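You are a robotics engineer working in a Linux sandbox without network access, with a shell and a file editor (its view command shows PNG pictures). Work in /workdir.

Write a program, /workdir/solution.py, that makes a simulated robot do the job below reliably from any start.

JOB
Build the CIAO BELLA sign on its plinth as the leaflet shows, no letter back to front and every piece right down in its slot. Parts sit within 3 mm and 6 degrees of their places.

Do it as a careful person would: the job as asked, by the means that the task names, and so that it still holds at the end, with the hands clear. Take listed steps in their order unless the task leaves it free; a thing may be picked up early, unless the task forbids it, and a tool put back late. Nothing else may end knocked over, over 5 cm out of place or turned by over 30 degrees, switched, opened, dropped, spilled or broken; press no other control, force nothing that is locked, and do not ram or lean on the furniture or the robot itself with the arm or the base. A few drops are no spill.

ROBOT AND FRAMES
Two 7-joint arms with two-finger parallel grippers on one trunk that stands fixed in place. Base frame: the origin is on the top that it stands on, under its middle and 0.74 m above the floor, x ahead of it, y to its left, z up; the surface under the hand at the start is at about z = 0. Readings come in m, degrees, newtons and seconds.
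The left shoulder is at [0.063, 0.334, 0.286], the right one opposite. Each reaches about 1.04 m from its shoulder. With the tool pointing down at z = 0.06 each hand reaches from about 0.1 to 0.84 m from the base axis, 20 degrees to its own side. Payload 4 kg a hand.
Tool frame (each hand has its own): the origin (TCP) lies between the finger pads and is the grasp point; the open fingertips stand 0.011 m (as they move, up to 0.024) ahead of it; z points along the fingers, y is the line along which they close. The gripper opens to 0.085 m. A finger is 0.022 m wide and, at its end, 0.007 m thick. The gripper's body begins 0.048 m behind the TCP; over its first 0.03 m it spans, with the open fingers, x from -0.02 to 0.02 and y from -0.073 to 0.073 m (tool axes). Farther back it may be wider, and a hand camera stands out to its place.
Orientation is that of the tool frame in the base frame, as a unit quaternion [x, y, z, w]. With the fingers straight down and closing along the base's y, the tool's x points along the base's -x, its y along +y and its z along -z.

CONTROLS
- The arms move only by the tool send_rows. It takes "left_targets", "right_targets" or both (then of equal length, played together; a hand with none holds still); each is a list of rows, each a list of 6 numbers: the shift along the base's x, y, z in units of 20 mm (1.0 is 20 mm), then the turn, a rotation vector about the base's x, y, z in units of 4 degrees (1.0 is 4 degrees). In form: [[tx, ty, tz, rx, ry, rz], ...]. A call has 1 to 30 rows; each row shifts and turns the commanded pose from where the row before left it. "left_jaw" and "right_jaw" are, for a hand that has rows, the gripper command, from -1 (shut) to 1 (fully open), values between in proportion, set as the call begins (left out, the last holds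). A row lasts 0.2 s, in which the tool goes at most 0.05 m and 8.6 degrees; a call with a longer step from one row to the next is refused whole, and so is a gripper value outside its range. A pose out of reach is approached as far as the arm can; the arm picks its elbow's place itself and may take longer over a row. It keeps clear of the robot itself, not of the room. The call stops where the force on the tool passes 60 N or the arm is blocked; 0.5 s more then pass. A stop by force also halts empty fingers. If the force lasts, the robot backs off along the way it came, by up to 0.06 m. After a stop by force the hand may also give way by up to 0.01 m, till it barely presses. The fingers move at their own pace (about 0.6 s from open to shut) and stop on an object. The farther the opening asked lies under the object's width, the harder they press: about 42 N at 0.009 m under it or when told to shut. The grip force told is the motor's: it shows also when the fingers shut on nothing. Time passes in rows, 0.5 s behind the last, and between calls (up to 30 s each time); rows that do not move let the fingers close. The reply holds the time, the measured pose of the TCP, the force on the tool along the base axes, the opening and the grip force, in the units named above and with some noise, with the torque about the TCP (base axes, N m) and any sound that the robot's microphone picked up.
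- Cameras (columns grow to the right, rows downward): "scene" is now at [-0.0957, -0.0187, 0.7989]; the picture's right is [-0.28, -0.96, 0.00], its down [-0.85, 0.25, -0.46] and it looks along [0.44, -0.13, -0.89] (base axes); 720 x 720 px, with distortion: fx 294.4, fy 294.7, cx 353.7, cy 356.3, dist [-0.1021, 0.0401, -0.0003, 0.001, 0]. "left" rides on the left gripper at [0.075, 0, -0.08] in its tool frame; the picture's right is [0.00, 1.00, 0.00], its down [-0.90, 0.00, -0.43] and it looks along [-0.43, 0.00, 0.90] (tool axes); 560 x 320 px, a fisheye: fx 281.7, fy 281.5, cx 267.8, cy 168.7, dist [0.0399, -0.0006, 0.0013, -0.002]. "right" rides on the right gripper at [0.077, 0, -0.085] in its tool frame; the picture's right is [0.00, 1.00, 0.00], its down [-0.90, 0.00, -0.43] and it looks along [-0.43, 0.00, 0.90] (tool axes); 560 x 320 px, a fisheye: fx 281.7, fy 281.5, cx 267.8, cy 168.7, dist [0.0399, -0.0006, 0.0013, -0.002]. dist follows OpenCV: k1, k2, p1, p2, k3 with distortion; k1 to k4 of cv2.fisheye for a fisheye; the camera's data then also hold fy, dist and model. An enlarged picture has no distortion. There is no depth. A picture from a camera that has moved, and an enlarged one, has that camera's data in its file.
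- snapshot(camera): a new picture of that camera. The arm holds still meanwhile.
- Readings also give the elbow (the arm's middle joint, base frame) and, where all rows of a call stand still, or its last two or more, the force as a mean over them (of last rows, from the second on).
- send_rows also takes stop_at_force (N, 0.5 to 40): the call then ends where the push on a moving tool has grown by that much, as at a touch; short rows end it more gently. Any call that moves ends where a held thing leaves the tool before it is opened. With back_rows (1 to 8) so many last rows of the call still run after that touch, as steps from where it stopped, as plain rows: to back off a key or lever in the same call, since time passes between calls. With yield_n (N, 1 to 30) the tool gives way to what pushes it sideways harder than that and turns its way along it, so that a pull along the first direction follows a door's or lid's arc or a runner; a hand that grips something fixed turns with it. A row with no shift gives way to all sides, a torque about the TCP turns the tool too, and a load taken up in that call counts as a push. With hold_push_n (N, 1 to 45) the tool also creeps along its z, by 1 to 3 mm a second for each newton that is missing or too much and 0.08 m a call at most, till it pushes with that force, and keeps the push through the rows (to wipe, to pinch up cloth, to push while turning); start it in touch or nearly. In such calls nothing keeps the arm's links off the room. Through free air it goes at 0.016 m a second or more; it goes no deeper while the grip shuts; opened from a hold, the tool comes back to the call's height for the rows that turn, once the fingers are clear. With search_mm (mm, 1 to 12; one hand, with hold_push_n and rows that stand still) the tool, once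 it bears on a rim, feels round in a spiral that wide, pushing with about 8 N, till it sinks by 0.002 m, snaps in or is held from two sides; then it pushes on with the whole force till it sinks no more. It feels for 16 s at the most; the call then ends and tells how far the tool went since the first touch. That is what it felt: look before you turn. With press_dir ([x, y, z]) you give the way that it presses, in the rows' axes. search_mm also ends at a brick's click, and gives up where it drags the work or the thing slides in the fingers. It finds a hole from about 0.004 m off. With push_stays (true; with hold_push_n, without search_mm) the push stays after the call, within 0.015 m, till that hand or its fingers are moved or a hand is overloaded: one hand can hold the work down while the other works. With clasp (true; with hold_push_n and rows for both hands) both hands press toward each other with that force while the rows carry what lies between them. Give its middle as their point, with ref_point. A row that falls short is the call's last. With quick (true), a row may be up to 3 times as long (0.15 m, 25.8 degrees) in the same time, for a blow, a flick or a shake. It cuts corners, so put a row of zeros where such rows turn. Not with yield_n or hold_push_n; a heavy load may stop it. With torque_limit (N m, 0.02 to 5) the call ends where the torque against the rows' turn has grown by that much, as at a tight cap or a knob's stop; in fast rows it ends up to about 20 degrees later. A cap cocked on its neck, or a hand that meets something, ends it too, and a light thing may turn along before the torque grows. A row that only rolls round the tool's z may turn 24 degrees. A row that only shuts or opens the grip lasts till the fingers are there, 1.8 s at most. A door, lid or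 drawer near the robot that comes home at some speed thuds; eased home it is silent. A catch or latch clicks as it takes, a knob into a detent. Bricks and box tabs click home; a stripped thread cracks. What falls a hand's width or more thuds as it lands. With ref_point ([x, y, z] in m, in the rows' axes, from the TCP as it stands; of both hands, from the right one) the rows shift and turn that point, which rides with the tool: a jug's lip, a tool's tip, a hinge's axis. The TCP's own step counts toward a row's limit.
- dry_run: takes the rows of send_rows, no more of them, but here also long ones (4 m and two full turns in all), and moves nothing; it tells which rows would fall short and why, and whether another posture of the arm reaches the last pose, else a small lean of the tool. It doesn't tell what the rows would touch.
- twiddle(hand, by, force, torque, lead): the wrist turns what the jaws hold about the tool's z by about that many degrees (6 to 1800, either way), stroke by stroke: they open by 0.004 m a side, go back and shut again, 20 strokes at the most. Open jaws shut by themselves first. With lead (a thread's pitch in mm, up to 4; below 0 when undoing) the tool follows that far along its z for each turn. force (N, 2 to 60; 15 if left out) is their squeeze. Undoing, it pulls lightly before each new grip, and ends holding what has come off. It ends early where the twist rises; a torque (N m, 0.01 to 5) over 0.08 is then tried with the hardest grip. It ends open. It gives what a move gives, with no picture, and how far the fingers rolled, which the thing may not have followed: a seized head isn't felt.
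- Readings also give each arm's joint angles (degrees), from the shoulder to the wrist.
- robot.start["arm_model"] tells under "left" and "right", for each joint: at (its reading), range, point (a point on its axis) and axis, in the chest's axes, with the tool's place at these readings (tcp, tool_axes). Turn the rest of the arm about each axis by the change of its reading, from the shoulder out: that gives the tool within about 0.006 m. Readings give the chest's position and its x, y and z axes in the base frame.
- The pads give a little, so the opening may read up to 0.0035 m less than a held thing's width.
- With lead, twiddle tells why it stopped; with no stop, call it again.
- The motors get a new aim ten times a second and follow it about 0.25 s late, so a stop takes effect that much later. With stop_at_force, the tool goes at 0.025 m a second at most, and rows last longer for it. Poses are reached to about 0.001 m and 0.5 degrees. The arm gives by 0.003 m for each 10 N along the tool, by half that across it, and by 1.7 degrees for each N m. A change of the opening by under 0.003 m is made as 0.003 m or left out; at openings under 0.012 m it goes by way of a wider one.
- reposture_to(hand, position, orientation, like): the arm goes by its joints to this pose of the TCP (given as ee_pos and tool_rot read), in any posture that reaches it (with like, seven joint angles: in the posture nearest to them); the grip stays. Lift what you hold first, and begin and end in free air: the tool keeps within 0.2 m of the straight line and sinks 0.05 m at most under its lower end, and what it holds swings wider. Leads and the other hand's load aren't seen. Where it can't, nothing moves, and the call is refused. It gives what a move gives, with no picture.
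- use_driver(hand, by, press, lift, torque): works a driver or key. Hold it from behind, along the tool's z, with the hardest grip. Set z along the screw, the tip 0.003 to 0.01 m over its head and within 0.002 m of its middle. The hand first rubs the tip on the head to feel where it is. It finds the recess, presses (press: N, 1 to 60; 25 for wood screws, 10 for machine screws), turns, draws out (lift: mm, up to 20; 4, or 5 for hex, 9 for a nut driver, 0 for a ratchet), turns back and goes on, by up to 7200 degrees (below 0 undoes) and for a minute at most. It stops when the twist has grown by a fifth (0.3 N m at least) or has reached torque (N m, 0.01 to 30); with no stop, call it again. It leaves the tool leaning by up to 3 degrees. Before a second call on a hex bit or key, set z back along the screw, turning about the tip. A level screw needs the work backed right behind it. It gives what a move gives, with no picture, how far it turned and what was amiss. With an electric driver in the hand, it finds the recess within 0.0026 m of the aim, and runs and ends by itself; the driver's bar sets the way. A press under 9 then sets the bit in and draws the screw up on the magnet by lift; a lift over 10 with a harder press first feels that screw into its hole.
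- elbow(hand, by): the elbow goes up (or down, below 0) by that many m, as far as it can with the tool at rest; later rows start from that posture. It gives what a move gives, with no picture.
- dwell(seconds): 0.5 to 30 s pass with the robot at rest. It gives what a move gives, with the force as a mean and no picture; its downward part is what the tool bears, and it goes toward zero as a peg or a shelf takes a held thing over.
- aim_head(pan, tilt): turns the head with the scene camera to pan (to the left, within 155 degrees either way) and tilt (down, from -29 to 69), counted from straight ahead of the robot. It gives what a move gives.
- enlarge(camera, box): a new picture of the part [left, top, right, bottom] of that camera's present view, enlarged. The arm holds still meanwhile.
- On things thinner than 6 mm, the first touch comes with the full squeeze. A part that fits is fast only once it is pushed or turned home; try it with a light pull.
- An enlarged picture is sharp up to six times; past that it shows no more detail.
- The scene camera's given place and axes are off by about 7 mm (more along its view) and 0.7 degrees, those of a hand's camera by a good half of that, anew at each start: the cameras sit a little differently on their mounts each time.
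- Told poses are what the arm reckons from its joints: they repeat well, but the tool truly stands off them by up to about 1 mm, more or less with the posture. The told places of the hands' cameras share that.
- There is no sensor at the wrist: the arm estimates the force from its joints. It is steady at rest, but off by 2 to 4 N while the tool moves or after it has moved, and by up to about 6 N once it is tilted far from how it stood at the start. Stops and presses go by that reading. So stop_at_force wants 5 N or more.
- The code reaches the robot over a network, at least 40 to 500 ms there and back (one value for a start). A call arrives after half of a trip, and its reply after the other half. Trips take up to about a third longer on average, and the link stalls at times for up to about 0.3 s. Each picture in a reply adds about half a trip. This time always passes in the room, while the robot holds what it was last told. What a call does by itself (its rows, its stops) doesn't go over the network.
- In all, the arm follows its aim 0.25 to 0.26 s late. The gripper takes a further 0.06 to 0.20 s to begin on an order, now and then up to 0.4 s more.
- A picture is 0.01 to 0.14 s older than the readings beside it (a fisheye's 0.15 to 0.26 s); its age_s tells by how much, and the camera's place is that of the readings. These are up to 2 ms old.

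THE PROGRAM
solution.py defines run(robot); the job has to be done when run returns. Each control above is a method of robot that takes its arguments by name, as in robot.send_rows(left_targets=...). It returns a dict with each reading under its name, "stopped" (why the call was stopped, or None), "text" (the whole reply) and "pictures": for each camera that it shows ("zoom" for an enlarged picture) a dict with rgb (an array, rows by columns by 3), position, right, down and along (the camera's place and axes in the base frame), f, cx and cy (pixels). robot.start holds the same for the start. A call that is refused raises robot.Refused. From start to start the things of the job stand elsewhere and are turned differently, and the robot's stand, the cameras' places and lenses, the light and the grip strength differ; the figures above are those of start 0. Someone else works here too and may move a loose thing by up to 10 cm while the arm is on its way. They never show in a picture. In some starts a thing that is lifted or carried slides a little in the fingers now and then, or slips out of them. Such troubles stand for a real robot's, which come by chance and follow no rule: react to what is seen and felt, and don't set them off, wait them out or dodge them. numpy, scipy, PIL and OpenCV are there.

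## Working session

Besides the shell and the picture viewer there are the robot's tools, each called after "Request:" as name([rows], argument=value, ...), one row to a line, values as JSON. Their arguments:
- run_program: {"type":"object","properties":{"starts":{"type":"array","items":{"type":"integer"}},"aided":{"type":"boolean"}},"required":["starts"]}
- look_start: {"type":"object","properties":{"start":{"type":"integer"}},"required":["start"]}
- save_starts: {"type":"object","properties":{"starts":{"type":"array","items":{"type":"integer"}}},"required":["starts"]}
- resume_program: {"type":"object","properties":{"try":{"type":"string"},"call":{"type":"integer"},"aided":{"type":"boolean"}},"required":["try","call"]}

Start 0 reads:
clock: 0.0
left_ee_pos: [0.5434, -0.0124, 0.3015]
left_tool_rot: [0.001, 1.0, 0.0, 0.001]
left_ft_force: [0.0, 0.0, 0.0]
left_wrist_torque: [0.0, 0.0, 0.0]
left_gripper_width: 0.0853
left_finger_force: 0.0
left_joint angles: [35.0, 41.3, -0.5, 46.9, 0.4, 91.7, 144.7]
left_elbow: [0.2909, 0.1751, 0.6019]
right_ee_pos: [0.3728, -0.5045, 0.3173]
right_tool_rot: [0.0, 1.0, 0.0, 0.0]
right_ft_force: [0.0, 0.0, 0.0]
right_wrist_torque: [0.0, 0.0, 0.0]
right_gripper_width: 0.0853
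right_finger_force: 0.0
right_joint angles: [1.2, 7.5, 35.2, 97.8, -4.4, 76.1, -145.1]
right_elbow: [0.1192, -0.3351, 0.703]
chest position: [-0.0, -0.0001, 0.2859]
chest axes: [[1.0, -0.0002, 0.0], [0.0002, 1.0, 0.0], [0.0, 0.0, 1.0]]
head pan, tilt: [-16.3, 62.8]
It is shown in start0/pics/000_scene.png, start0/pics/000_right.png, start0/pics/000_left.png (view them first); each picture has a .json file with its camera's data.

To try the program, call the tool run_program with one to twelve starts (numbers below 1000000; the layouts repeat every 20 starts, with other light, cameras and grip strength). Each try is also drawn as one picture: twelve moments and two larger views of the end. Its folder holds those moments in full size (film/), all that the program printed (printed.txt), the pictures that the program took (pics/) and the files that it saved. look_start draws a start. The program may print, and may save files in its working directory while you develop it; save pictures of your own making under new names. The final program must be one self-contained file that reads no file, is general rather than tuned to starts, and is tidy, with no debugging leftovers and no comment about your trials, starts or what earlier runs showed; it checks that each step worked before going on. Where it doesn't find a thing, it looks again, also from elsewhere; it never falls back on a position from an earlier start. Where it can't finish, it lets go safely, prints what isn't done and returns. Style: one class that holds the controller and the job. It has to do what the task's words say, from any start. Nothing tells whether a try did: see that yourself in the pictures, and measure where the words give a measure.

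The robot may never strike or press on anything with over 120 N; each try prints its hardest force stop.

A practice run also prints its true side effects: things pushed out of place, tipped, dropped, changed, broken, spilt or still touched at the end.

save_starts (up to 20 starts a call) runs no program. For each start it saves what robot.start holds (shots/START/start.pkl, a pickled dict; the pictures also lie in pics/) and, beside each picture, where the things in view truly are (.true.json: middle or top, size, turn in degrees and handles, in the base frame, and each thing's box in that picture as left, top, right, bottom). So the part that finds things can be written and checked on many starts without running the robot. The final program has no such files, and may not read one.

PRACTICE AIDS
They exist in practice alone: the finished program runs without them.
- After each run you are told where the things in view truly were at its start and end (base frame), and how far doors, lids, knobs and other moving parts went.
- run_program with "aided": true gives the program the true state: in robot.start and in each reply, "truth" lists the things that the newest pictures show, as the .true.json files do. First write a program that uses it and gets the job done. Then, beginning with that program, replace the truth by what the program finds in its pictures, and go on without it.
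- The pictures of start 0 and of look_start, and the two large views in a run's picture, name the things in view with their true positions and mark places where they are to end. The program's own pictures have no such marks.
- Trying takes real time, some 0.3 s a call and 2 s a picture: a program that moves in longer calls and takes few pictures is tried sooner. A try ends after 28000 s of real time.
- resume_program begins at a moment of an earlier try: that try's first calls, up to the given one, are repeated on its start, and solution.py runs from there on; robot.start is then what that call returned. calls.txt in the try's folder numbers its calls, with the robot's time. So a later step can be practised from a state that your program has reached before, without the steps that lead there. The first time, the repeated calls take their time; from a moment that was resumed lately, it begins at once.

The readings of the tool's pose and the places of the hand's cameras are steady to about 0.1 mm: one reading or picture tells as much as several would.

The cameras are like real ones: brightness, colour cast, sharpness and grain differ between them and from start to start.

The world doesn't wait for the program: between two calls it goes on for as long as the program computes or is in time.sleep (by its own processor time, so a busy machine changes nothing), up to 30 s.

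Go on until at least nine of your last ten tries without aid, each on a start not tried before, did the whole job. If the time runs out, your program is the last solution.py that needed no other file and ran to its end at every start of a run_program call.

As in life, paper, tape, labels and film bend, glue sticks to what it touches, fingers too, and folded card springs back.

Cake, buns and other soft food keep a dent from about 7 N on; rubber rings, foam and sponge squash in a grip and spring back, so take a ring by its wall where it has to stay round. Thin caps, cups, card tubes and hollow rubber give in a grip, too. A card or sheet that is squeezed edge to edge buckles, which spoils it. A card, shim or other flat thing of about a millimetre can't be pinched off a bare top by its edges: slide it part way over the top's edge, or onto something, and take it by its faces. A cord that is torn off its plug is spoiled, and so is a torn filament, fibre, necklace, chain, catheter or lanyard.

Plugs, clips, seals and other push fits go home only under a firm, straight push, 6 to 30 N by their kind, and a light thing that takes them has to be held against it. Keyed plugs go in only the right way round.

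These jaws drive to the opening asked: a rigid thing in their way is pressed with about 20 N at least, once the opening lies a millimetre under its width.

```bash
cd /workdir; ls -laR . | head -50; for f in start0/pics/*.json; do echo $f; cat $f; echo; done; nproc; free -g; python3 -c "import cv2,scipy,numpy,sys;print(cv2.__version__,scipy.__version__,numpy.__version__,sys.version)"
```

```text
.:
total 16
drwxr-xr-x  4 agent agent 4096 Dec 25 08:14 .
drwxr-xr-x 22 root  root  4096 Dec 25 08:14 ..
drwxr-xr-x  2 agent agent 4096 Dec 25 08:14 pics
drwxr-xr-x  3 agent agent 4096 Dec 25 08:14 start0

./pics:
total 8
drwxr-xr-x 2 agent agent 4096 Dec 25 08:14 .
drwxr-xr-x 4 agent agent 4096 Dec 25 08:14 ..

./start0:
total 12
drwxr-xr-x 3 agent agent 4096 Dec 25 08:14 .
drwxr-xr-x 4 agent agent 4096 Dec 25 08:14 ..
drwxr-xr-x 2 agent agent 4096 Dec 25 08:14 pics

./start0/pics:
total 1296
drwxr-xr-x 2 agent agent   4096 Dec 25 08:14 .
drwxr-xr-x 3 agent agent   4096 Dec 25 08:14 ..
-rw-r--r-- 1 agent agent    272 Jan  1  1970 000_left.json
-rw-r--r-- 1 agent agent 307804 Jan  1  1970 000_left.png
-rw-r--r-- 1 agent agent    270 Jan  1  1970 000_right.json
-rw-r--r-- 1 agent agent 290142 Jan  1  1970 000_right.png
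-rw-r--r-- 1 agent agent    279 Jan  1  1970 000_scene.json
-rw-r--r-- 1 agent agent 702019 Jan  1  1970 000_scene.png
start0/pics/000_left.json
{"position": [0.4687, -0.0123, 0.3813], "right": [0.002, 1.0, -0.0002], "down": [0.9019, -0.0017, 0.4321], "along": [0.4321, -0.001, -0.9019], "f": 281.7, "cx": 267.8, "cy": 168.7, "fy": 281.5, "dist": [0.0399, -0.0006, 0.0013, -0.002], "model": "fisheye", "age_s": 0.195}
start0/pics/000_right.json
{"position": [0.2966, -0.5046, 0.4019], "right": [-0.0, 1.0, -0.0012], "down": [0.9023, 0.0005, 0.4312], "along": [0.4312, -0.001, -0.9023], "f": 281.7, "cx": 267.8, "cy": 168.7, "fy": 281.5, "dist": [0.0399, -0.0006, 0.0013, -0.002], "model": "fisheye", "age_s": 0.228}
start0/pics/000_scene.json
{"position": [-0.0957, -0.0187, 0.7989], "right": [-0.2802, -0.9599, 0.0], "down": [-0.8541, 0.2493, -0.4564], "along": [0.4381, -0.1279, -0.8898], "f": 294.4, "cx": 353.7, "cy": 356.3, "fy": 294.7, "dist": [-0.1021, 0.0401, -0.0003, 0.001, 0], "model": "radial", "age_s": 0.037}
2
               total        used        free      shared  buff/cache   available
Mem:               3           0           3           0           0           3
Swap:              0           0           0
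4.12.0 1.16.1 2.3.5 3.13.15 (main, Aug  5 2026, 12:25:43) [GCC 15.3.0]
```

View /workdir/start0/pics/000_scene.png

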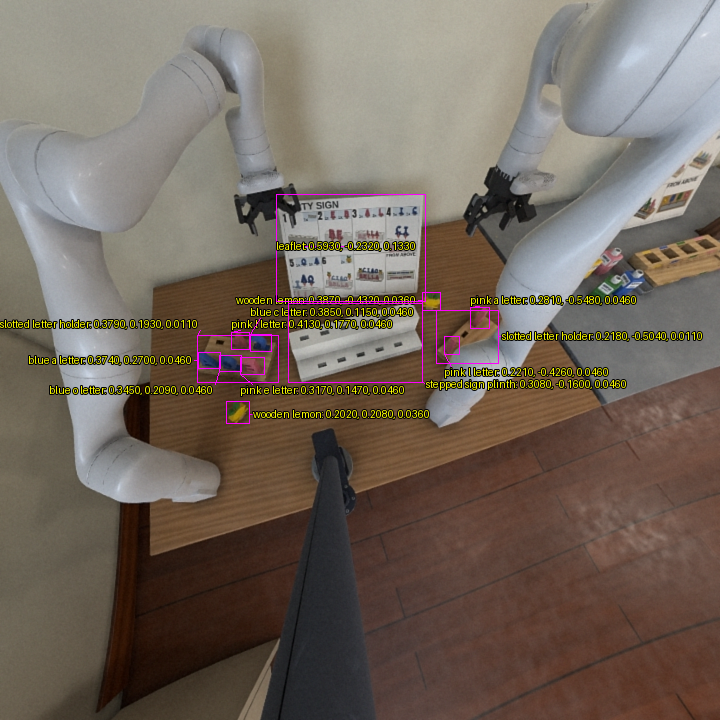

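View /workdir/start0/pics/000_left.png

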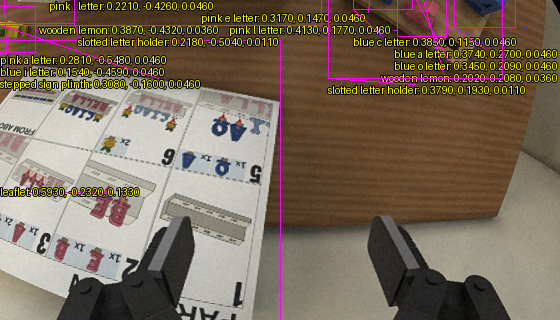

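View /workdir/start0/pics/000_right.png

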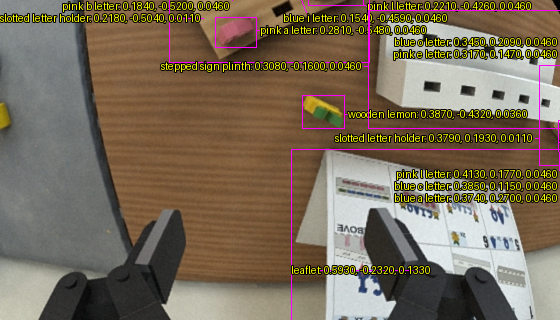

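Request:
save_starts(starts=[0,1,2,3,4,5,6,7,8,9,10,11,12,13,14,15,16,17,18,19])

```text
shots/0: start.pkl, pics/000_scene.true.json, pics/000_right.true.json, pics/000_left.true.json
shots/1: start.pkl, pics/000_scene.true.json, pics/000_right.true.json, pics/000_left.true.json
shots/2: start.pkl, pics/000_scene.true.json, pics/000_right.true.json, pics/000_left.true.json
shots/3: start.pkl, pics/000_scene.true.json, pics/000_right.true.json, pics/000_left.true.json
shots/4: start.pkl, pics/000_scene.true.json, pics/000_right.true.json, pics/000_left.true.json
shots/5: start.pkl, pics/000_scene.true.json, pics/000_right.true.json, pics/000_left.true.json
shots/6: start.pkl, pics/000_scene.true.json, pics/000_right.true.json, pics/000_left.true.json
shots/7: start.pkl, pics/000_scene.true.json, pics/000_right.true.json, pics/000_left.true.json
shots/8: start.pkl, pics/000_scene.true.json, pics/000_right.true.json, pics/000_left.true.json
shots/9: start.pkl, pics/000_scene.true.json, pics/000_right.true.json, pics/000_left.true.json
shots/10: start.pkl, pics/000_scene.true.json, pics/000_right.true.json, pics/000_left.true.json
shots/11: start.pkl, pics/000_scene.true.json, pics/000_right.true.json, pics/000_left.true.json
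shots/12: start.pkl, pics/000_scene.true.json, pics/000_right.true.json, pics/000_left.true.json
shots/13: start.pkl, pics/000_scene.true.json, pics/000_right.true.json, pics/000_left.true.json
shots/14: start.pkl, pics/000_scene.true.json, pics/000_right.true.json, pics/000_left.true.json
shots/15: start.pkl, pics/000_scene.true.json, pics/000_right.true.json, pics/000_left.true.json
shots/16: start.pkl, pics/000_scene.true.json, pics/000_right.true.json, pics/000_left.true.json
shots/17: start.pkl, pics/000_scene.true.json, pics/000_right.true.json, pics/000_left.true.json
shots/18: start.pkl, pics/000_scene.true.json, pics/000_right.true.json, pics/000_left.true.json
shots/19: start.pkl, pics/000_scene.true.json, pics/000_right.true.json, pics/000_left.true.json
```

Request:
look_start(start=1)

```text
clock: 0.0
left_ee_pos: [0.4273, 0.169, 0.2961]
left_tool_rot: [0.0, 1.0, 0.001, -0.001]
left_ft_force: [0.0, 0.0, 0.0]
left_wrist_torque: [0.0, 0.0, 0.0]
left_gripper_width: 0.0851
left_finger_force: 0.0
left_joint angles: [-6.6, 18.1, -40.5, 91.6, 12.1, 74.8, 144.3]
left_elbow: [0.1852, 0.3509, 0.6868]
right_ee_pos: [0.4134, -0.2015, 0.3529]
right_tool_rot: [0.0, 1.0, 0.001, 0.001]
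right_ft_force: [0.0, 0.0, 0.0]
right_wrist_torque: [0.0, 0.0, 0.0]
right_gripper_width: 0.0851
right_finger_force: 0.0
right_joint angles: [-27.6, 18.1, -64.4, 87.0, 16.3, 85.0, 142.9]
right_elbow: [0.167, -0.396, 0.688]
chest position: [-0.0001, -0.0, 0.2858]
chest axes: [[1.0, 0.0, 0.0], [0.0, 1.0, 0.0], [0.0, 0.0, 1.0]]
head pan, tilt: [-2.4, 68.8]
pictures: runs/002_start1/pics/000_scene.png, runs/002_start1/pics/000_right.png, runs/002_start1/pics/000_left.png
```

```bash
cd /workdir; ls shots/0 shots/0/pics; cat shots/0/pics/000_scene.true.json; echo; python3 -c "
import pickle
s=pickle.load(open('shots/0/start.pkl','rb'))
for k,v in s.items():
    if k=='pictures':
        for c,p in v.items(): print(c,{a:(b if a!='rgb' else b.shape) for a,b in p.items()})
    else: print(k,repr(v))
"
```

```text
shots/0:
pics
start.pkl

shots/0/pics:
000_left.json
000_left.png
000_left.true.json
000_right.json
000_right.png
000_right.true.json
000_scene.json
000_scene.png
000_scene.true.json
{"time_s": 0.0, "things": [{"name": "pink b letter", "centre": [0.184, -0.52, 0.046], "size": [0.05, 0.018, 0.08], "yaw": -64.0, "tilt": 0, "foot_top_z": [0.006, 0.086]}, {"name": "pink e letter", "centre": [0.317, 0.147, 0.046], "size": [0.05, 0.018, 0.08], "yaw": 65.0, "tilt": 0, "foot_top_z": [0.006, 0.086], "box": [240, 357, 264, 374]}, {"name": "pink l letter", "centre": [0.221, -0.426, 0.046], "size": [0.05, 0.018, 0.08], "yaw": -64.0, "tilt": 0, "foot_top_z": [0.006, 0.086], "box": [444, 336, 459, 354]}, {"name": "pink l letter", "centre": [0.413, 0.177, 0.046], "size": [0.05, 0.018, 0.08], "yaw": 65.0, "tilt": 0, "foot_top_z": [0.006, 0.086], "box": [231, 332, 249, 349]}, {"name": "pink a letter", "centre": [0.281, -0.548, 0.046], "size": [0.05, 0.018, 0.08], "yaw": -64.0, "tilt":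 0, "foot_top_z": [0.006, 0.086], "box": [470, 307, 489, 328]}, {"name": "wooden lemon", "centre": [0.387, -0.432, 0.036], "size": [0.052, 0.018, 0.073], "yaw": -114.0, "tilt": 0, "foot_top_z": [0.0, 0.073], "box": [422, 292, 440, 310]}, {"name": "blue c letter", "centre": [0.385, 0.115, 0.046], "size": [0.05, 0.018, 0.08], "yaw": 65.0, "tilt": 0, "foot_top_z": [0.006, 0.086], "box": [250, 334, 271, 351]}, {"name": "blue i letter", "centre": [0.154, -0.459, 0.046], "size": [0.05, 0.018, 0.08], "yaw": -64.0, "tilt": 0, "foot_top_z": [0.006, 0.086]}, {"name": "blue a letter", "centre": [0.374, 0.27, 0.046], "size": [0.05, 0.018, 0.08], "yaw": -115.0, "tilt": 0, "foot_top_z": [0.006, 0.086], "box": [198, 352, 220, 368]}, {"name": "blue o letter", "centre": [0.345, 0.209, 0.046], "size": [0.05, 0.018, 0.08], "yaw": -115.0, "tilt": 0, "foot_top_z": [0.006, 0.086], "box": [219, 355, 241, 371]}, {"name": "wooden lemon", "centre": [0.202, 0.208, 0.036], "size": [0.052, 0.018, 0.073], "yaw": -50.0, "tilt": 0, "foot_top_z": [0.0, 0.073], "box": [226, 401, 249, 423]}, {"name": "leaflet", "centre": [0.593, -0.232, 0.133], "size": [0.42, 0.193, 0.265], "yaw": -102.0, "tilt": 0, "foot_top_z": [0.0, 0.265], "box": [276, 194, 425, 301]}, {"name": "slotted letter holder", "centre": [0.218, -0.504, 0.011], "size": [0.21, 0.12, 0.022], "yaw": -64.0, "tilt": 0, "foot_top_z": [0.0, 0.022], "box": [436, 310, 498, 363]}, {"name": "stepped sign plinth", "centre": [0.308, -0.16, 0.046], "size": [0.37, 0.114, 0.092], "yaw": -90.0, "tilt": 0, "foot_top_z": [0.0, 0.092], "box": [288, 303, 422, 382]}, {"name": "slotted letter holder", "centre": [0.379, 0.193, 0.011], "size": [0.21, 0.12, 0.022], "yaw": -115.0, "tilt": 0, "foot_top_z": [0.0, 0.022], "box": [197, 335, 278, 382]}]}
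stopped None
text 'clock: 0.0\nleft_ee_pos: [0.5434, -0.0124, 0.3015]\nleft_tool_rot: [0.001, 1.0, 0.0, 0.001]\nleft_ft_force: [0.0, 0.0, 0.0]\nleft_wrist_torque: [0.0, 0.0, 0.0]\nleft_gripper_width: 0.0853\nleft_finger_force: 0.0\nleft_joint angles: [35.0, 41.3, -0.5, 46.9, 0.4, 91.7, 144.7]\nleft_elbow: [0.2909, 0.1751, 0.6019]\nright_ee_pos: [0.3728, -0.5045, 0.3173]\nright_tool_rot: [0.0, 1.0, 0.0, 0.0]\nright_ft_force: [0.0, 0.0, 0.0]\nright_wrist_torque: [0.0, 0.0, 0.0]\nright_gripper_width: 0.0853\nright_finger_force: 0.0\nright_joint angles: [1.2, 7.5, 35.2, 97.8, -4.4, 76.1, -145.1]\nright_elbow: [0.1192, -0.3351, 0.703]\nchest position: [-0.0, -0.0001, 0.2859]\nchest axes: [[1.0, -0.0002, 0.0], [0.0002, 1.0, 0.0], [0.0, 0.0, 1.0]]\nhead pan, tilt: [-16.3, 62.8]'
clock 0.0
left_ee_pos [0.5434, -0.0124, 0.3015]
left_tool_rot [0.001, 1.0, 0.0, 0.001]
left_ft_force [0.0, 0.0, 0.0]
left_wrist_torque [0.0, 0.0, 0.0]
left_gripper_width 0.0853
left_finger_force 0.0
left_joint angles [35.0, 41.3, -0.5, 46.9, 0.4, 91.7, 144.7]
left_elbow [0.2909, 0.1751, 0.6019]
right_ee_pos [0.3728, -0.5045, 0.3173]
right_tool_rot [0.0, 1.0, 0.0, 0.0]
right_ft_force [0.0, 0.0, 0.0]
right_wrist_torque [0.0, 0.0, 0.0]
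right_gripper_width 0.0853
right_finger_force 0.0
right_joint angles [1.2, 7.5, 35.2, 97.8, -4.4, 76.1, -145.1]
right_elbow [0.1192, -0.3351, 0.703]
chest position [-0.0, -0.0001, 0.2859]
chest axes [[1.0, -0.0002, 0.0], [0.0002, 1.0, 0.0], [0.0, 0.0, 1.0]]
head pan, tilt [-16.3, 62.8]
scene {'position': array([-0.0957, -0.0187,  0.7989]), 'right': array([-0.2802, -0.9599,  0.    ]), 'down': array([-0.8541,  0.2493, -0.4564]), 'along': array([ 0.4381, -0.1279, -0.8898]), 'f': 294.4, 'cx': 353.7, 'cy': 356.3, 'fy': 294.7, 'dist': array([-0.1021,  0.0401, -0.0003,  0.001 ,  0.    ]), 'model': 'radial', 'age_s': 0.037, 'rgb': (720, 720, 3)}
right {'position': array([ 0.2966, -0.5046,  0.4019]), 'right': array([-0.    ,  1.    , -0.0012]), 'down': array([9.023e-01, 5.000e-04, 4.312e-01]), 'along': array([ 0.4312, -0.001 , -0.9023]), 'f': 281.7, 'cx': 267.8, 'cy': 168.7, 'fy': 281.5, 'dist': array([ 0.0399, -0.0006,  0.0013, -0.002 ]), 'model': 'fisheye', 'age_s': 0.228, 'rgb': (320, 560, 3)}
left {'position': array([ 0.4687, -0.0123,  0.3813]), 'right': array([ 2.e-03,  1.e+00, -2.e-04]), 'down': array([ 0.9019, -0.0017,  0.4321]), 'along': array([ 0.4321, -0.001 , -0.9019]), 'f': 281.7, 'cx': 267.8, 'cy': 168.7, 'fy': 281.5, 'dist': array([ 0.0399, -0.0006,  0.0013, -0.002 ]), 'model': 'fisheye', 'age_s': 0.195, 'rgb': (320, 560, 3)}
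arm_model {'left': {'at': [35.02, 41.35, -0.49, 46.92, 0.38, 91.7, 144.75], 'range': [[-175.0, 175.0], [-126.0, 126.0], [-175.0, 175.0], [2.0, 145.0], [-175.0, 175.0], [-117.0, 117.0], [-175.0, 175.0]], 'point': [[0.06, 0.33, -0.1283], [0.0631, 0.3344, 0.0], [0.1806, 0.2599, 0.158], [0.2907, 0.1749, 0.3159], [0.4569, 0.0491, 0.3223], [0.5431, -0.0124, 0.3255], [0.5432, -0.0124, 0.158]], 'axis': [[0.0, 0.0, -1.0], [0.5738, 0.819, 0.0], [0.5411, -0.3791, 0.7507], [0.5791, 0.8152, -0.0057], [0.815, -0.5787, 0.0302], [0.579, 0.8154, 0.0009], [0.001, 0.0003, -1.0]], 'slides': [False, False, False, False, False, False, False], 'tcp': [0.5433, -0.0124, 0.016], 'tool_axes': [[-1.0, 0.0022, -0.001], [0.0022, 1.0, 0.0003], [0.001, 0.0003, -1.0]]}, 'right': {'at': [1.18, 7.49, 35.21, 97.77, -4.43, 76.12, -145.14], 'range': [[-175.0, 175.0], [-126.0, 126.0], [-175.0, 175.0], [2.0, 145.0], [-175.0, 175.0], [-117.0, 117.0], [-175.0, 175.0]], 'point': [[0.06, -0.33, -0.1283], [0.0601, -0.3354, 0.0], [0.0877, -0.3412, 0.2086], [0.1186, -0.3353, 0.4167], [0.2882, -0.4458, 0.3663], [0.3726, -0.5044, 0.3409], [0.3728, -0.5043, 0.1735]], 'axis': [[0.0, 0.0, 1.0], [-0.0205, 0.9998, 0.0], [-0.1303, -0.0027, -0.9915], [0.5548, 0.8286, -0.0752], [-0.7965, 0.5551, 0.2396], [0.5717, 0.8205, -0.0002], [-0.0002, 0.0004, 1.0]], 'slides': [False, False, False, False, False, False, False], 'tcp': [0.3728, -0.5044, 0.0314], 'tool_axes': [[-1.0, 0.0002, -0.0002], [0.0002, 1.0, -0.0004], [0.0002, -0.0004, -1.0]]}}
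```

View /workdir/runs/002_start1/pics/000_scene.png

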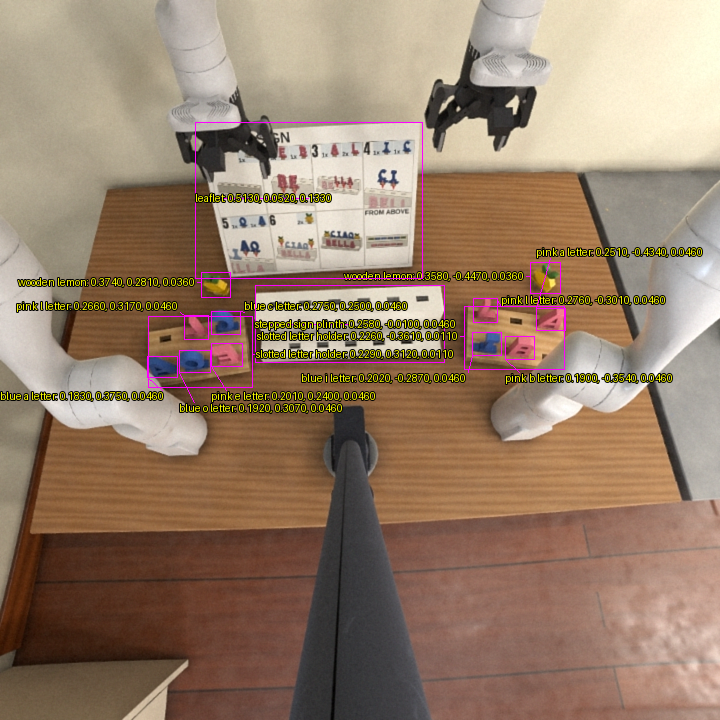

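```bash
cd /workdir; cat > lay.py <<'E'
import json,glob,pickle
import numpy as np, cv2
ims=[]
for s in range(20):
    T={}
    for c in ['scene','left','right']:
        for t in json.load(open(f'shots/{s}/pics/000_{c}.true.json'))['things']:
            T[(t['name'],tuple(t['centre']))]=t
    st=pickle.load(open(f'shots/{s}/start.pkl','rb'))
    print('== start',s,st['left_ee_pos'],st['right_ee_pos'],st['head pan, tilt'],st['pictures']['scene']['position'],st['pictures']['scene']['f'], st['chest position'])
    print('  '+' | '.join(f"{k[0].replace(' letter','').replace('slotted ','').replace('stepped sign ','').replace('wooden ','')} {k[1][0]:.3f},{k[1][1]:.3f},{t['yaw']:.0f}" for k,t in sorted(T.items())))
    if s<3: print({k[0]:t['size'] for k,t in T.items()})
    ims.append(cv2.resize(st['pictures']['scene']['rgb'][60:560,:,::-1],None,fx=.6,fy=.6,interpolation=cv2.INTER_AREA))
cv2.imwrite('pics/m.png',np.vstack([np.hstack(ims[i*4:i*4+4]) for i in range(5)]))
E
python3 lay.py
```

```text
== start 0 [0.5434, -0.0124, 0.3015] [0.3728, -0.5045, 0.3173] [-16.3, 62.8] [-0.0957 -0.0187  0.7989] 294.4 [-0.0, -0.0001, 0.2859]
  blue a 0.374,0.270,-115 | blue c 0.385,0.115,65 | blue i 0.154,-0.459,-64 | blue o 0.345,0.209,-115 | leaflet 0.593,-0.232,-102 | pink a 0.281,-0.548,-64 | pink b 0.184,-0.520,-64 | pink e 0.317,0.147,65 | pink l 0.221,-0.426,-64 | pink l 0.413,0.177,65 | holder 0.218,-0.504,-64 | holder 0.379,0.193,-115 | plinth 0.308,-0.160,-90 | lemon 0.202,0.208,-50 | lemon 0.387,-0.432,-114
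{'pink b letter': [0.05, 0.018, 0.08], 'pink e letter': [0.05, 0.018, 0.08], 'pink l letter': [0.05, 0.018, 0.08], 'pink a letter': [0.05, 0.018, 0.08], 'wooden lemon': [0.052, 0.018, 0.073], 'blue c letter': [0.05, 0.018, 0.08], 'blue i letter': [0.05, 0.018, 0.08], 'blue a letter': [0.05, 0.018, 0.08], 'blue o letter': [0.05, 0.018, 0.08], 'leaflet': [0.42, 0.193, 0.265], 'slotted letter holder': [0.21, 0.12, 0.022], 'stepped sign plinth': [0.37, 0.114, 0.092]}
== start 1 [0.4273, 0.169, 0.2961] [0.4134, -0.2015, 0.3529] [-2.4, 68.8] [-0.1012 -0.0025  0.7923] 405.1 [-0.0001, -0.0, 0.2858]
  blue a 0.183,0.375,-82 | blue c 0.275,0.250,98 | blue i 0.202,-0.287,-101 | blue o 0.192,0.307,-82 | leaflet 0.513,0.052,-89 | pink a 0.251,-0.434,-101 | pink b 0.190,-0.354,-101 | pink e 0.201,0.240,98 | pink l 0.266,0.317,98 | pink l 0.276,-0.301,-101 | holder 0.226,-0.361,-101 | holder 0.229,0.312,-82 | plinth 0.258,-0.010,-90 | lemon 0.358,-0.447,-147 | lemon 0.374,0.281,-108
{'pink b letter': [0.05, 0.018, 0.08], 'pink e letter': [0.05, 0.018, 0.08], 'pink l letter': [0.05, 0.018, 0.08], 'pink a letter': [0.05, 0.018, 0.08], 'wooden lemon': [0.052, 0.018, 0.073], 'blue c letter': [0.05, 0.018, 0.08], 'blue i letter': [0.05, 0.018, 0.08], 'blue a letter': [0.05, 0.018, 0.08], 'blue o letter': [0.05, 0.018, 0.08], 'leaflet': [0.42, 0.193, 0.265], 'stepped sign plinth': [0.37, 0.114, 0.092], 'slotted letter holder': [0.21, 0.12, 0.022]}
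== start 2 [0.3673, 0.0803, 0.3793] [0.3688, -0.2748, 0.3226] [-3.7, 67.5] [-0.0995 -0.004   0.7937] 363.1 [-0.0001, 0.0001, 0.2859]
  blue a 0.331,0.384,-110 | blue c 0.355,0.230,70 | blue i 0.330,-0.371,-75 | blue o 0.308,0.320,-110 | leaflet 0.605,0.040,-78 | pink a 0.437,-0.483,-75 | pink b 0.347,-0.437,-75 | pink e 0.284,0.256,70 | pink l 0.378,0.294,70 | pink l 0.403,-0.352,-75 | holder 0.343,0.307,-110 | holder 0.383,-0.427,-75 | plinth 0.308,-0.060,-90 | lemon 0.186,-0.192,100 | lemon 0.217,0.329,-26
{'pink b letter': [0.05, 0.018, 0.08], 'pink e letter': [0.05, 0.018, 0.08], 'pink l letter': [0.05, 0.018, 0.08], 'pink a letter': [0.05, 0.018, 0.08], 'wooden lemon': [0.052, 0.018, 0.073], 'blue c letter': [0.05, 0.018, 0.08], 'blue i letter': [0.05, 0.018, 0.08], 'blue a letter': [0.05, 0.018, 0.08], 'blue o letter': [0.05, 0.018, 0.08], 'slotted letter holder': [0.21, 0.12, 0.022], 'stepped sign plinth': [0.37, 0.114, 0.092], 'leaflet': [0.42, 0.193, 0.265]}
== start 3 [0.4595, -0.0068, 0.3797] [0.5026, -0.519, 0.3098] [-10.2, 68.8] [-0.1021 -0.0104  0.7923] 361.9 [-0.0, -0.0, 0.2857]
  blue a 0.250,0.228,-89 | blue c 0.326,0.093,91 | blue i 0.358,-0.460,-77 | blue o 0.251,0.160,-89 | leaflet 0.617,-0.092,-95 | pink a 0.462,-0.576,-77 | pink b 0.373,-0.526,-77 | pink e 0.251,0.092,91 | pink l 0.326,0.161,91 | pink l 0.432,-0.443,-77 | holder 0.288,0.161,-89 | holder 0.410,-0.518,-77 | plinth 0.308,-0.160,-90 | lemon 0.159,0.264,106 | lemon 0.414,-0.181,-138
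== start 4 [0.4558, 0.063, 0.3795] [0.5292, -0.3626, 0.3008] [-4.6, 63.8] [-0.0945 -0.0052  0.7977] 336.8 [-0.0001, -0.0001, 0.2856]
  blue a 0.175,0.332,-100 | blue c 0.224,0.185,80 | blue i 0.185,-0.305,-94 | blue o 0.163,0.265,-100 | leaflet 0.552,-0.043,-99 | pink a 0.250,-0.446,-94 | pink b 0.180,-0.373,-94 | pink e 0.151,0.198,80 | pink l 0.237,0.252,80 | pink l 0.260,-0.311,-94 | holder 0.217,-0.376,-94 | plinth 0.258,-0.060,-90 | lemon 0.388,0.354,156 | lemon 0.407,-0.526,-102
== start 5 [0.425, 0.1764, 0.2852] [0.4223, -0.1827, 0.3687] [3.8, 64.8] [-0.0957  0.0043  0.7967] 305.9 [-0.0, 0.0001, 0.2858]
  blue a 0.338,0.436,-107 | blue c 0.369,0.284,73 | blue i 0.316,-0.228,-103 | blue o 0.318,0.371,-107 | leaflet 0.609,-0.045,-98 | pink a 0.357,-0.378,-103 | pink b 0.300,-0.294,-103 | pink e 0.297,0.306,73 | pink l 0.389,-0.245,-103 | pink l 0.389,0.349,73 | holder 0.337,-0.303,-103 | holder 0.353,0.360,-107 | plinth 0.308,0.040,-90 | lemon 0.114,-0.178,-140 | lemon 0.204,0.336,141
== start 6 [0.5434, -0.0088, 0.3075] [0.1725, -0.6608, 0.3112] [-20.9, 65.0] [-0.1    -0.0228  0.7964] 316.7 [0.0001, -0.0001, 0.2859]
  blue a 0.311,0.222,-105 | blue c 0.347,0.071,75 | blue i 0.242,-0.505,-74 | blue o 0.293,0.156,-105 | leaflet 0.571,-0.157,-85 | pink a 0.351,-0.616,-74 | pink b 0.260,-0.571,-74 | pink e 0.275,0.091,75 | pink l 0.314,-0.485,-74 | pink l 0.365,0.137,75 | holder 0.296,-0.561,-74 | holder 0.329,0.147,-105 | plinth 0.258,-0.210,-90 | lemon 0.068,0.175,-20 | lemon 0.082,-0.421,-169
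== start 7 [0.5385, 0.0731, 0.3043] [0.3699, -0.2718, 0.3664] [-3.3, 61.3] [-0.091  -0.004   0.8007] 348.5 [-0.0002, -0.0001, 0.2859]
  blue a 0.193,0.384,-91 | blue c 0.266,0.247,89 | blue i 0.222,-0.353,-87 | blue o 0.192,0.316,-91 | leaflet 0.580,-0.159,-88 | pink a 0.304,-0.485,-87 | pink b 0.225,-0.420,-87 | pink e 0.191,0.248,89 | pink l 0.267,0.315,89 | pink l 0.297,-0.349,-87 | holder 0.263,-0.419,-87 | plinth 0.258,-0.060,-90 | lemon 0.393,0.312,70 | lemon 0.410,-0.095,-176
== start 8 [0.4551, 0.5994, 0.2977] [0.3763, 0.0013, 0.3367] [32.8, 66.0] [-0.1072  0.034   0.7953] 326.9 [0.0, 0.0001, 0.2859]
  blue a 0.315,0.629,-101 | blue c 0.363,0.482,79 | blue i 0.131,-0.051,-66 | blue o 0.302,0.562,-101 | leaflet 0.602,0.223,-94 | pink a 0.255,-0.145,-66 | pink b 0.158,-0.113,-66 | pink e 0.290,0.496,79 | pink l 0.199,-0.020,-66 | pink l 0.376,0.549,79 | holder 0.193,-0.098,-66 | holder 0.339,0.555,-101 | plinth 0.308,0.240,-90 | lemon 0.345,0.774,108 | lemon 0.359,0.014,-132
== start 9 [0.4559, 0.0573, 0.3768] [0.4213, -0.3438, 0.3291] [-5.1, 57.0] [-0.0858 -0.0066  0.8061] 392.1 [-0.0003, -0.0, 0.2859]
  blue a 0.309,0.355,-92 | blue c 0.379,0.216,88 | blue i 0.310,-0.317,-86 | blue o 0.307,0.287,-92 | leaflet 0.574,-0.027,-97 | pink a 0.394,-0.447,-86 | pink b 0.315,-0.385,-86 | pink e 0.304,0.219,88 | pink l 0.382,0.284,88 | pink l 0.385,-0.312,-86 | holder 0.344,0.285,-92 | holder 0.352,-0.382,-86 | plinth 0.308,-0.060,-90 | lemon 0.114,0.142,-32 | lemon 0.517,-0.519,-147
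== start 10 [0.5426, 0.0259, 0.3192] [0.4049, -0.4788, 0.3469] [-1.7, 54.8] [-0.083  -0.0023  0.8091] 297.0 [-0.0, -0.0001, 0.2858]
  blue a 0.286,0.334,-119 | blue c 0.286,0.179,61 | blue i 0.367,-0.416,-85 | blue o 0.253,0.275,-119 | leaflet 0.583,-0.069,-93 | pink a 0.453,-0.545,-85 | pink b 0.373,-0.484,-85 | pink e 0.220,0.215,61 | pink l 0.319,0.238,61 | pink l 0.442,-0.410,-85 | holder 0.410,-0.481,-85 | plinth 0.308,-0.110,-90 | lemon 0.237,-0.470,-15 | lemon 0.412,0.000,166
== start 11 [0.4333, 0.1538, 0.3358] [0.4365, -0.1469, 0.3176] [6.9, 64.0] [-0.095   0.0078  0.7975] 328.4 [-0.0001, 0.0, 0.2858]
  blue a 0.156,0.434,-67 | blue c 0.278,0.338,113 | blue i 0.299,-0.225,-88 | blue o 0.183,0.372,-67 | leaflet 0.617,-0.015,-89 | pink a 0.377,-0.359,-88 | pink b 0.301,-0.293,-88 | pink e 0.209,0.309,113 | pink l 0.252,0.401,113 | pink l 0.374,-0.223,-88 | holder 0.338,-0.292,-88 | plinth 0.308,0.040,-90 | lemon 0.171,0.101,-168 | lemon 0.443,-0.074,-26
== start 12 [0.4492, 0.3066, 0.3009] [0.4558, -0.0613, 0.3778] [-1.9, 59.8] [-0.089  -0.0024  0.8026] 342.4 [0.0001, -0.0001, 0.2857]
  blue a 0.315,0.446,-87 | blue c 0.398,0.315,93 | blue i 0.179,-0.229,-78 | blue o 0.319,0.379,-87 | leaflet 0.579,0.136,-97 | pink a 0.281,-0.346,-78 | pink b 0.193,-0.295,-78 | pink e 0.323,0.311,93 | pink l 0.252,-0.213,-78 | pink l 0.394,0.383,93 | holder 0.357,0.381,-87 | plinth 0.308,0.040,-90 | lemon 0.211,0.391,98 | lemon 0.248,-0.449,-162
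== start 13 [0.4757, 0.4083, 0.3144] [0.373, -0.0472, 0.3341] [12.3, 59.4] [-0.0902  0.0153  0.803 ] 361.2 [-0.0002, -0.0001, 0.2859]
  blue a 0.253,0.533,-94 | blue c 0.318,0.392,86 | blue i 0.218,-0.191,-83 | blue o 0.248,0.465,-94 | leaflet 0.536,-0.039,-81 | pink a 0.310,-0.316,-83 | pink b 0.227,-0.258,-83 | pink e 0.243,0.397,86 | pink l 0.293,-0.181,-83 | pink l 0.323,0.459,86 | holder 0.264,-0.253,-83 | holder 0.286,0.462,-94 | plinth 0.308,0.090,-90 | lemon 0.161,-0.008,-117 | lemon 0.416,0.521,169
== start 14 [0.4597, -0.0092, 0.3793] [0.4643, -0.439, 0.2979] [-7.0, 64.8] [-0.0961 -0.0078  0.7967] 291.6 [-0.0001, -0.0001, 0.2859]
  blue a 0.176,0.333,-97 | blue c 0.234,0.189,83 | blue i 0.214,-0.364,-85 | blue o 0.168,0.265,-97 | leaflet 0.552,-0.070,-97 | pink a 0.300,-0.493,-85 | pink b 0.220,-0.431,-85 | pink e 0.159,0.198,83 | pink l 0.242,0.256,83 | pink l 0.289,-0.357,-85 | holder 0.257,-0.428,-85 | plinth 0.258,-0.110,-90 | lemon 0.145,-0.456,46 | lemon 0.387,0.143,77
== start 15 [0.4894, 0.3073, 0.2727] [0.3633, -0.0968, 0.376] [3.3, 67.7] [-0.0997  0.0035  0.7935] 390.7 [-0.0, -0.0001, 0.2859]
  blue a 0.219,0.484,-97 | blue c 0.277,0.339,83 | blue i 0.245,-0.259,-98 | blue o 0.211,0.416,-97 | leaflet 0.574,0.105,-82 | pink a 0.300,-0.404,-98 | pink b 0.235,-0.326,-98 | pink e 0.203,0.349,83 | pink l 0.285,0.407,83 | pink l 0.320,-0.270,-98 | holder 0.248,0.411,-97 | holder 0.273,-0.332,-98 | plinth 0.308,0.040,-90 | lemon 0.434,0.405,-42 | lemon 0.438,-0.273,-23
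== start 16 [0.2091, 0.7815, 0.3] [0.4525, 0.0824, 0.3062] [25.0, 58.3] [-0.0915  0.0319  0.8001] 334.8 [-0.0, 0.0, 0.2859]
  blue a 0.119,0.629,-66 | blue c 0.244,0.536,114 | blue i 0.230,-0.070,-81 | blue o 0.147,0.567,-66 | leaflet 0.502,0.237,-91 | pink a 0.326,-0.192,-81 | pink b 0.241,-0.137,-81 | pink e 0.175,0.505,114 | pink l 0.216,0.598,114 | pink l 0.304,-0.058,-81 | holder 0.182,0.583,-66 | holder 0.278,-0.131,-81 | plinth 0.308,0.240,-90 | lemon 0.336,0.600,151 | lemon 0.416,-0.042,84
== start 17 [0.3552, 0.125, 0.3664] [0.4552, -0.297, 0.3] [1.2, 68.8] [-0.1011  0.0013  0.7924] 332.5 [-0.0001, -0.0001, 0.2858]
  blue a 0.266,0.444,-106 | blue c 0.301,0.293,74 | blue i 0.241,-0.261,-98 | blue o 0.247,0.379,-106 | leaflet 0.561,0.075,-96 | pink a 0.296,-0.407,-98 | pink b 0.231,-0.329,-98 | pink e 0.229,0.314,74 | pink l 0.315,-0.272,-98 | pink l 0.320,0.358,74 | holder 0.268,-0.334,-98 | holder 0.283,0.369,-106 | plinth 0.258,-0.010,-90 | lemon 0.062,-0.147,-26 | lemon 0.397,0.067,91
== start 18 [0.4587, 0.2914, 0.3578] [0.4345, -0.1504, 0.3034] [6.3, 64.7] [-0.0958  0.0071  0.7967] 338.6 [0.0003, 0.0003, 0.2858]
  blue a 0.345,0.429,-101 | blue c 0.394,0.281,79 | blue i 0.210,-0.234,-84 | blue o 0.333,0.362,-101 | leaflet 0.632,-0.031,-89 | pink a 0.298,-0.362,-84 | pink b 0.217,-0.302,-84 | pink e 0.320,0.295,79 | pink l 0.285,-0.227,-84 | pink l 0.406,0.348,79 | holder 0.254,-0.298,-84 | holder 0.370,0.355,-101 | plinth 0.308,0.040,-90 | lemon 0.170,0.368,-163 | lemon 0.428,-0.344,62
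== start 19 [0.537, 0.0806, 0.3297] [0.4475, -0.3089, 0.2862] [-5.8, 59.4] [-0.0889 -0.0071  0.8031] 345.5 [0.0, 0.0, 0.2856]
  blue a 0.382,0.354,-108 | blue c 0.412,0.202,72 | blue i 0.307,-0.326,-105 | blue o 0.361,0.289,-108 | leaflet 0.563,-0.138,-81 | pink a 0.343,-0.477,-105 | pink b 0.289,-0.391,-105 | pink e 0.341,0.224,72 | pink l 0.379,-0.346,-105 | pink l 0.433,0.266,72 | holder 0.325,-0.401,-105 | holder 0.397,0.278,-108 | plinth 0.308,-0.060,-90 | lemon 0.183,-0.383,54 | lemon 0.216,0.265,-17
```

View /workdir/pics/m.png

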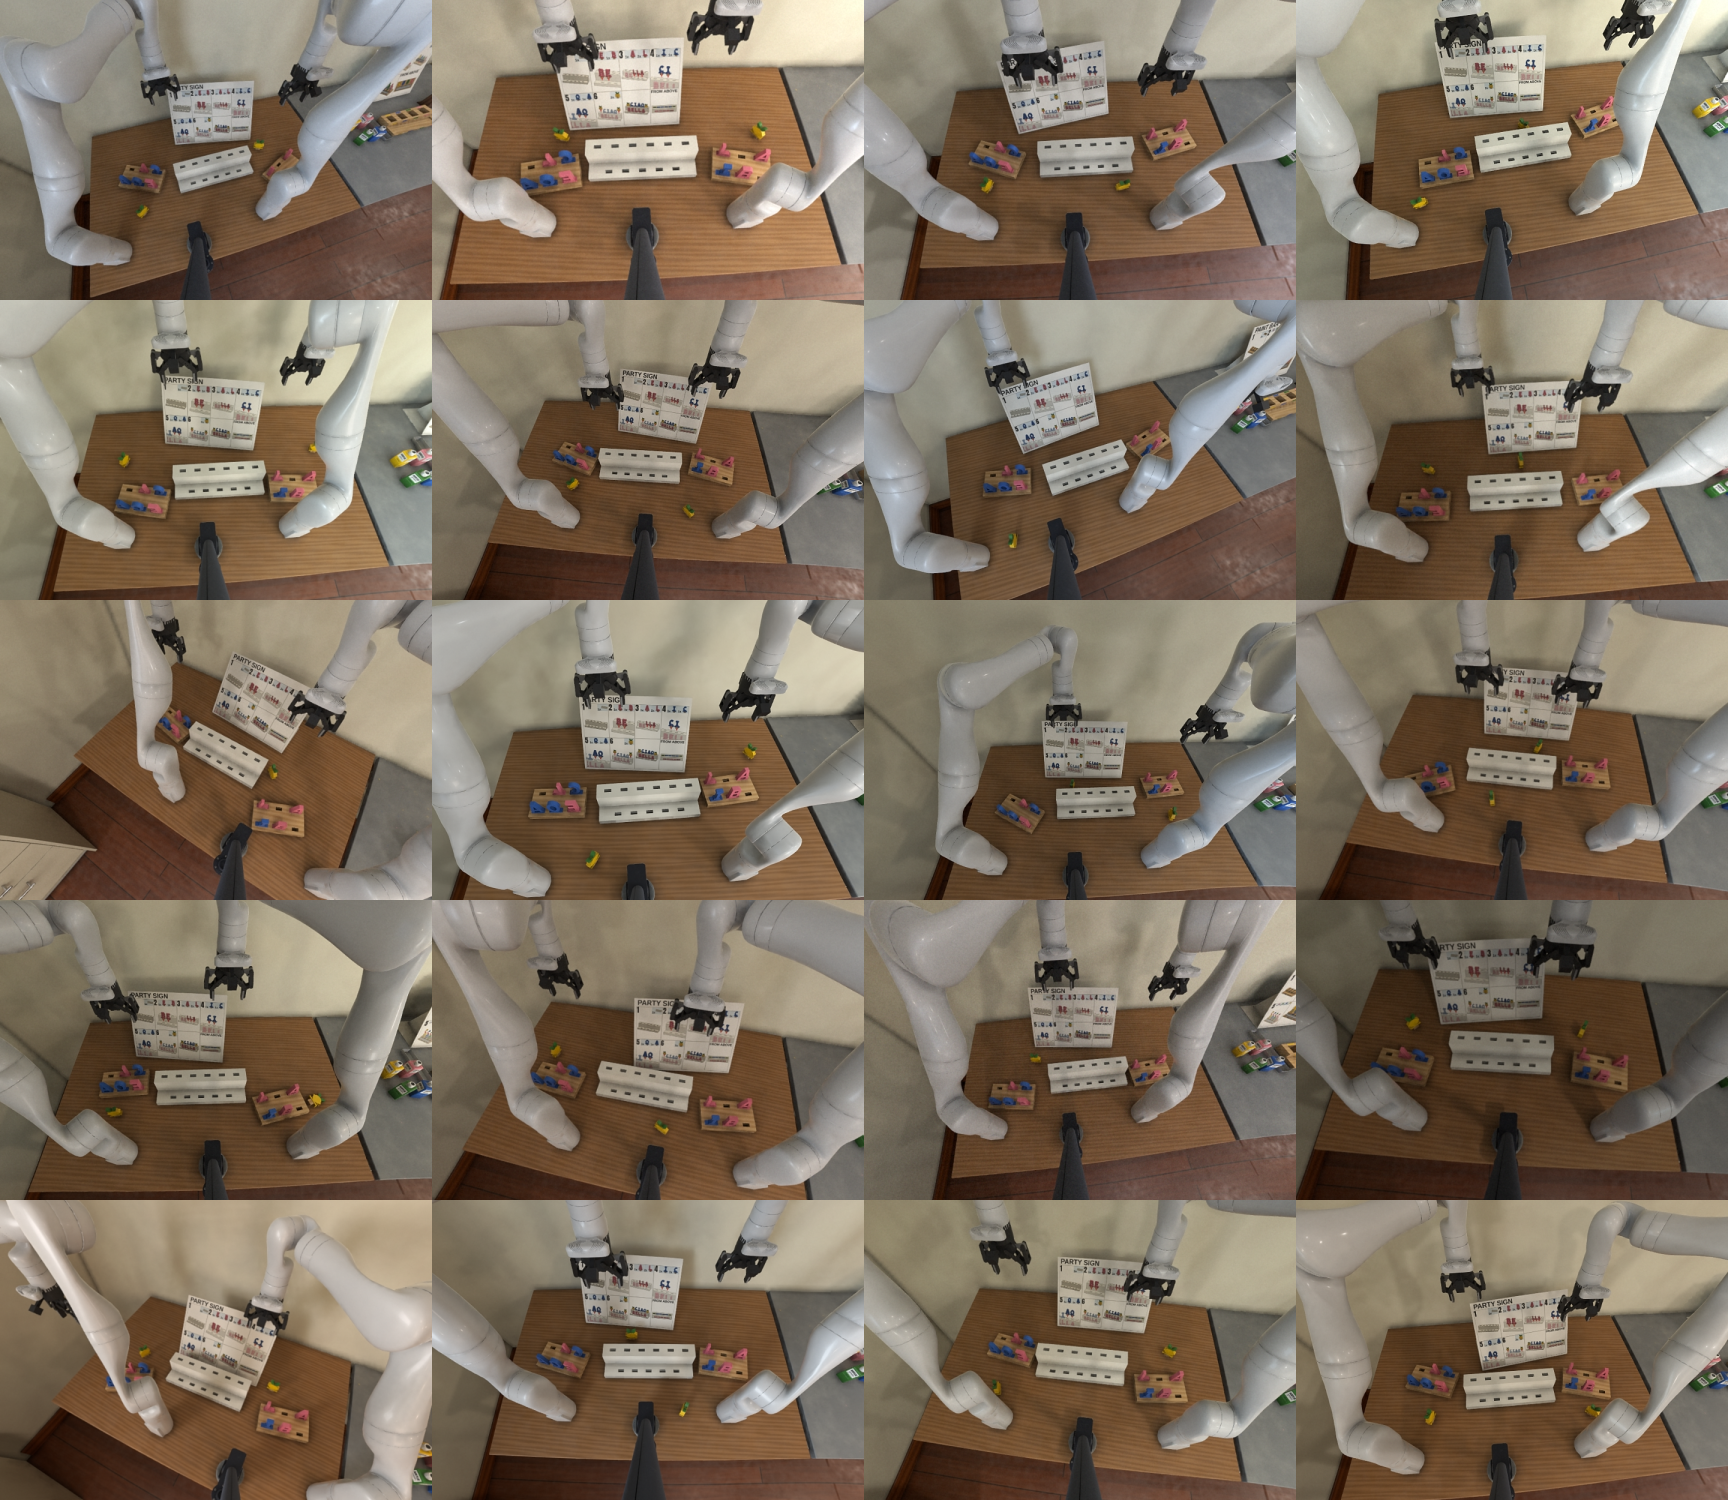

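```bash
cd /workdir; cat > solution.py <<'E'
import numpy as np, pickle
def run(robot):
    r=robot.send_rows(left_targets=[[0,1.5,0.5,0,0,0]]*8,right_targets=[[0,-1.5,0.2,0,0,0]]*8)
    print(r['text'])
    print({k:(v if k not in('text','pictures') else None) for k,v in r.items()}, r['pictures'].keys())
    for box in [[190,115,430,285],[195,130,320,220],[305,130,430,220],[205,200,330,285],[305,195,430,280],[245,265,455,375],[140,285,260,395],[455,280,575,385],[185,255,245,315],[515,245,575,305]]:
        r=robot.enlarge(camera='scene',box=box)
        p=r['pictures']['zoom']
        print(box,{k:(v if k!='rgb' else v.shape) for k,v in p.items()}, r.get('clock'), r['pictures'].keys())
    print(r['text'])
    print(dir(robot))
E
```

```text
(no output)
```

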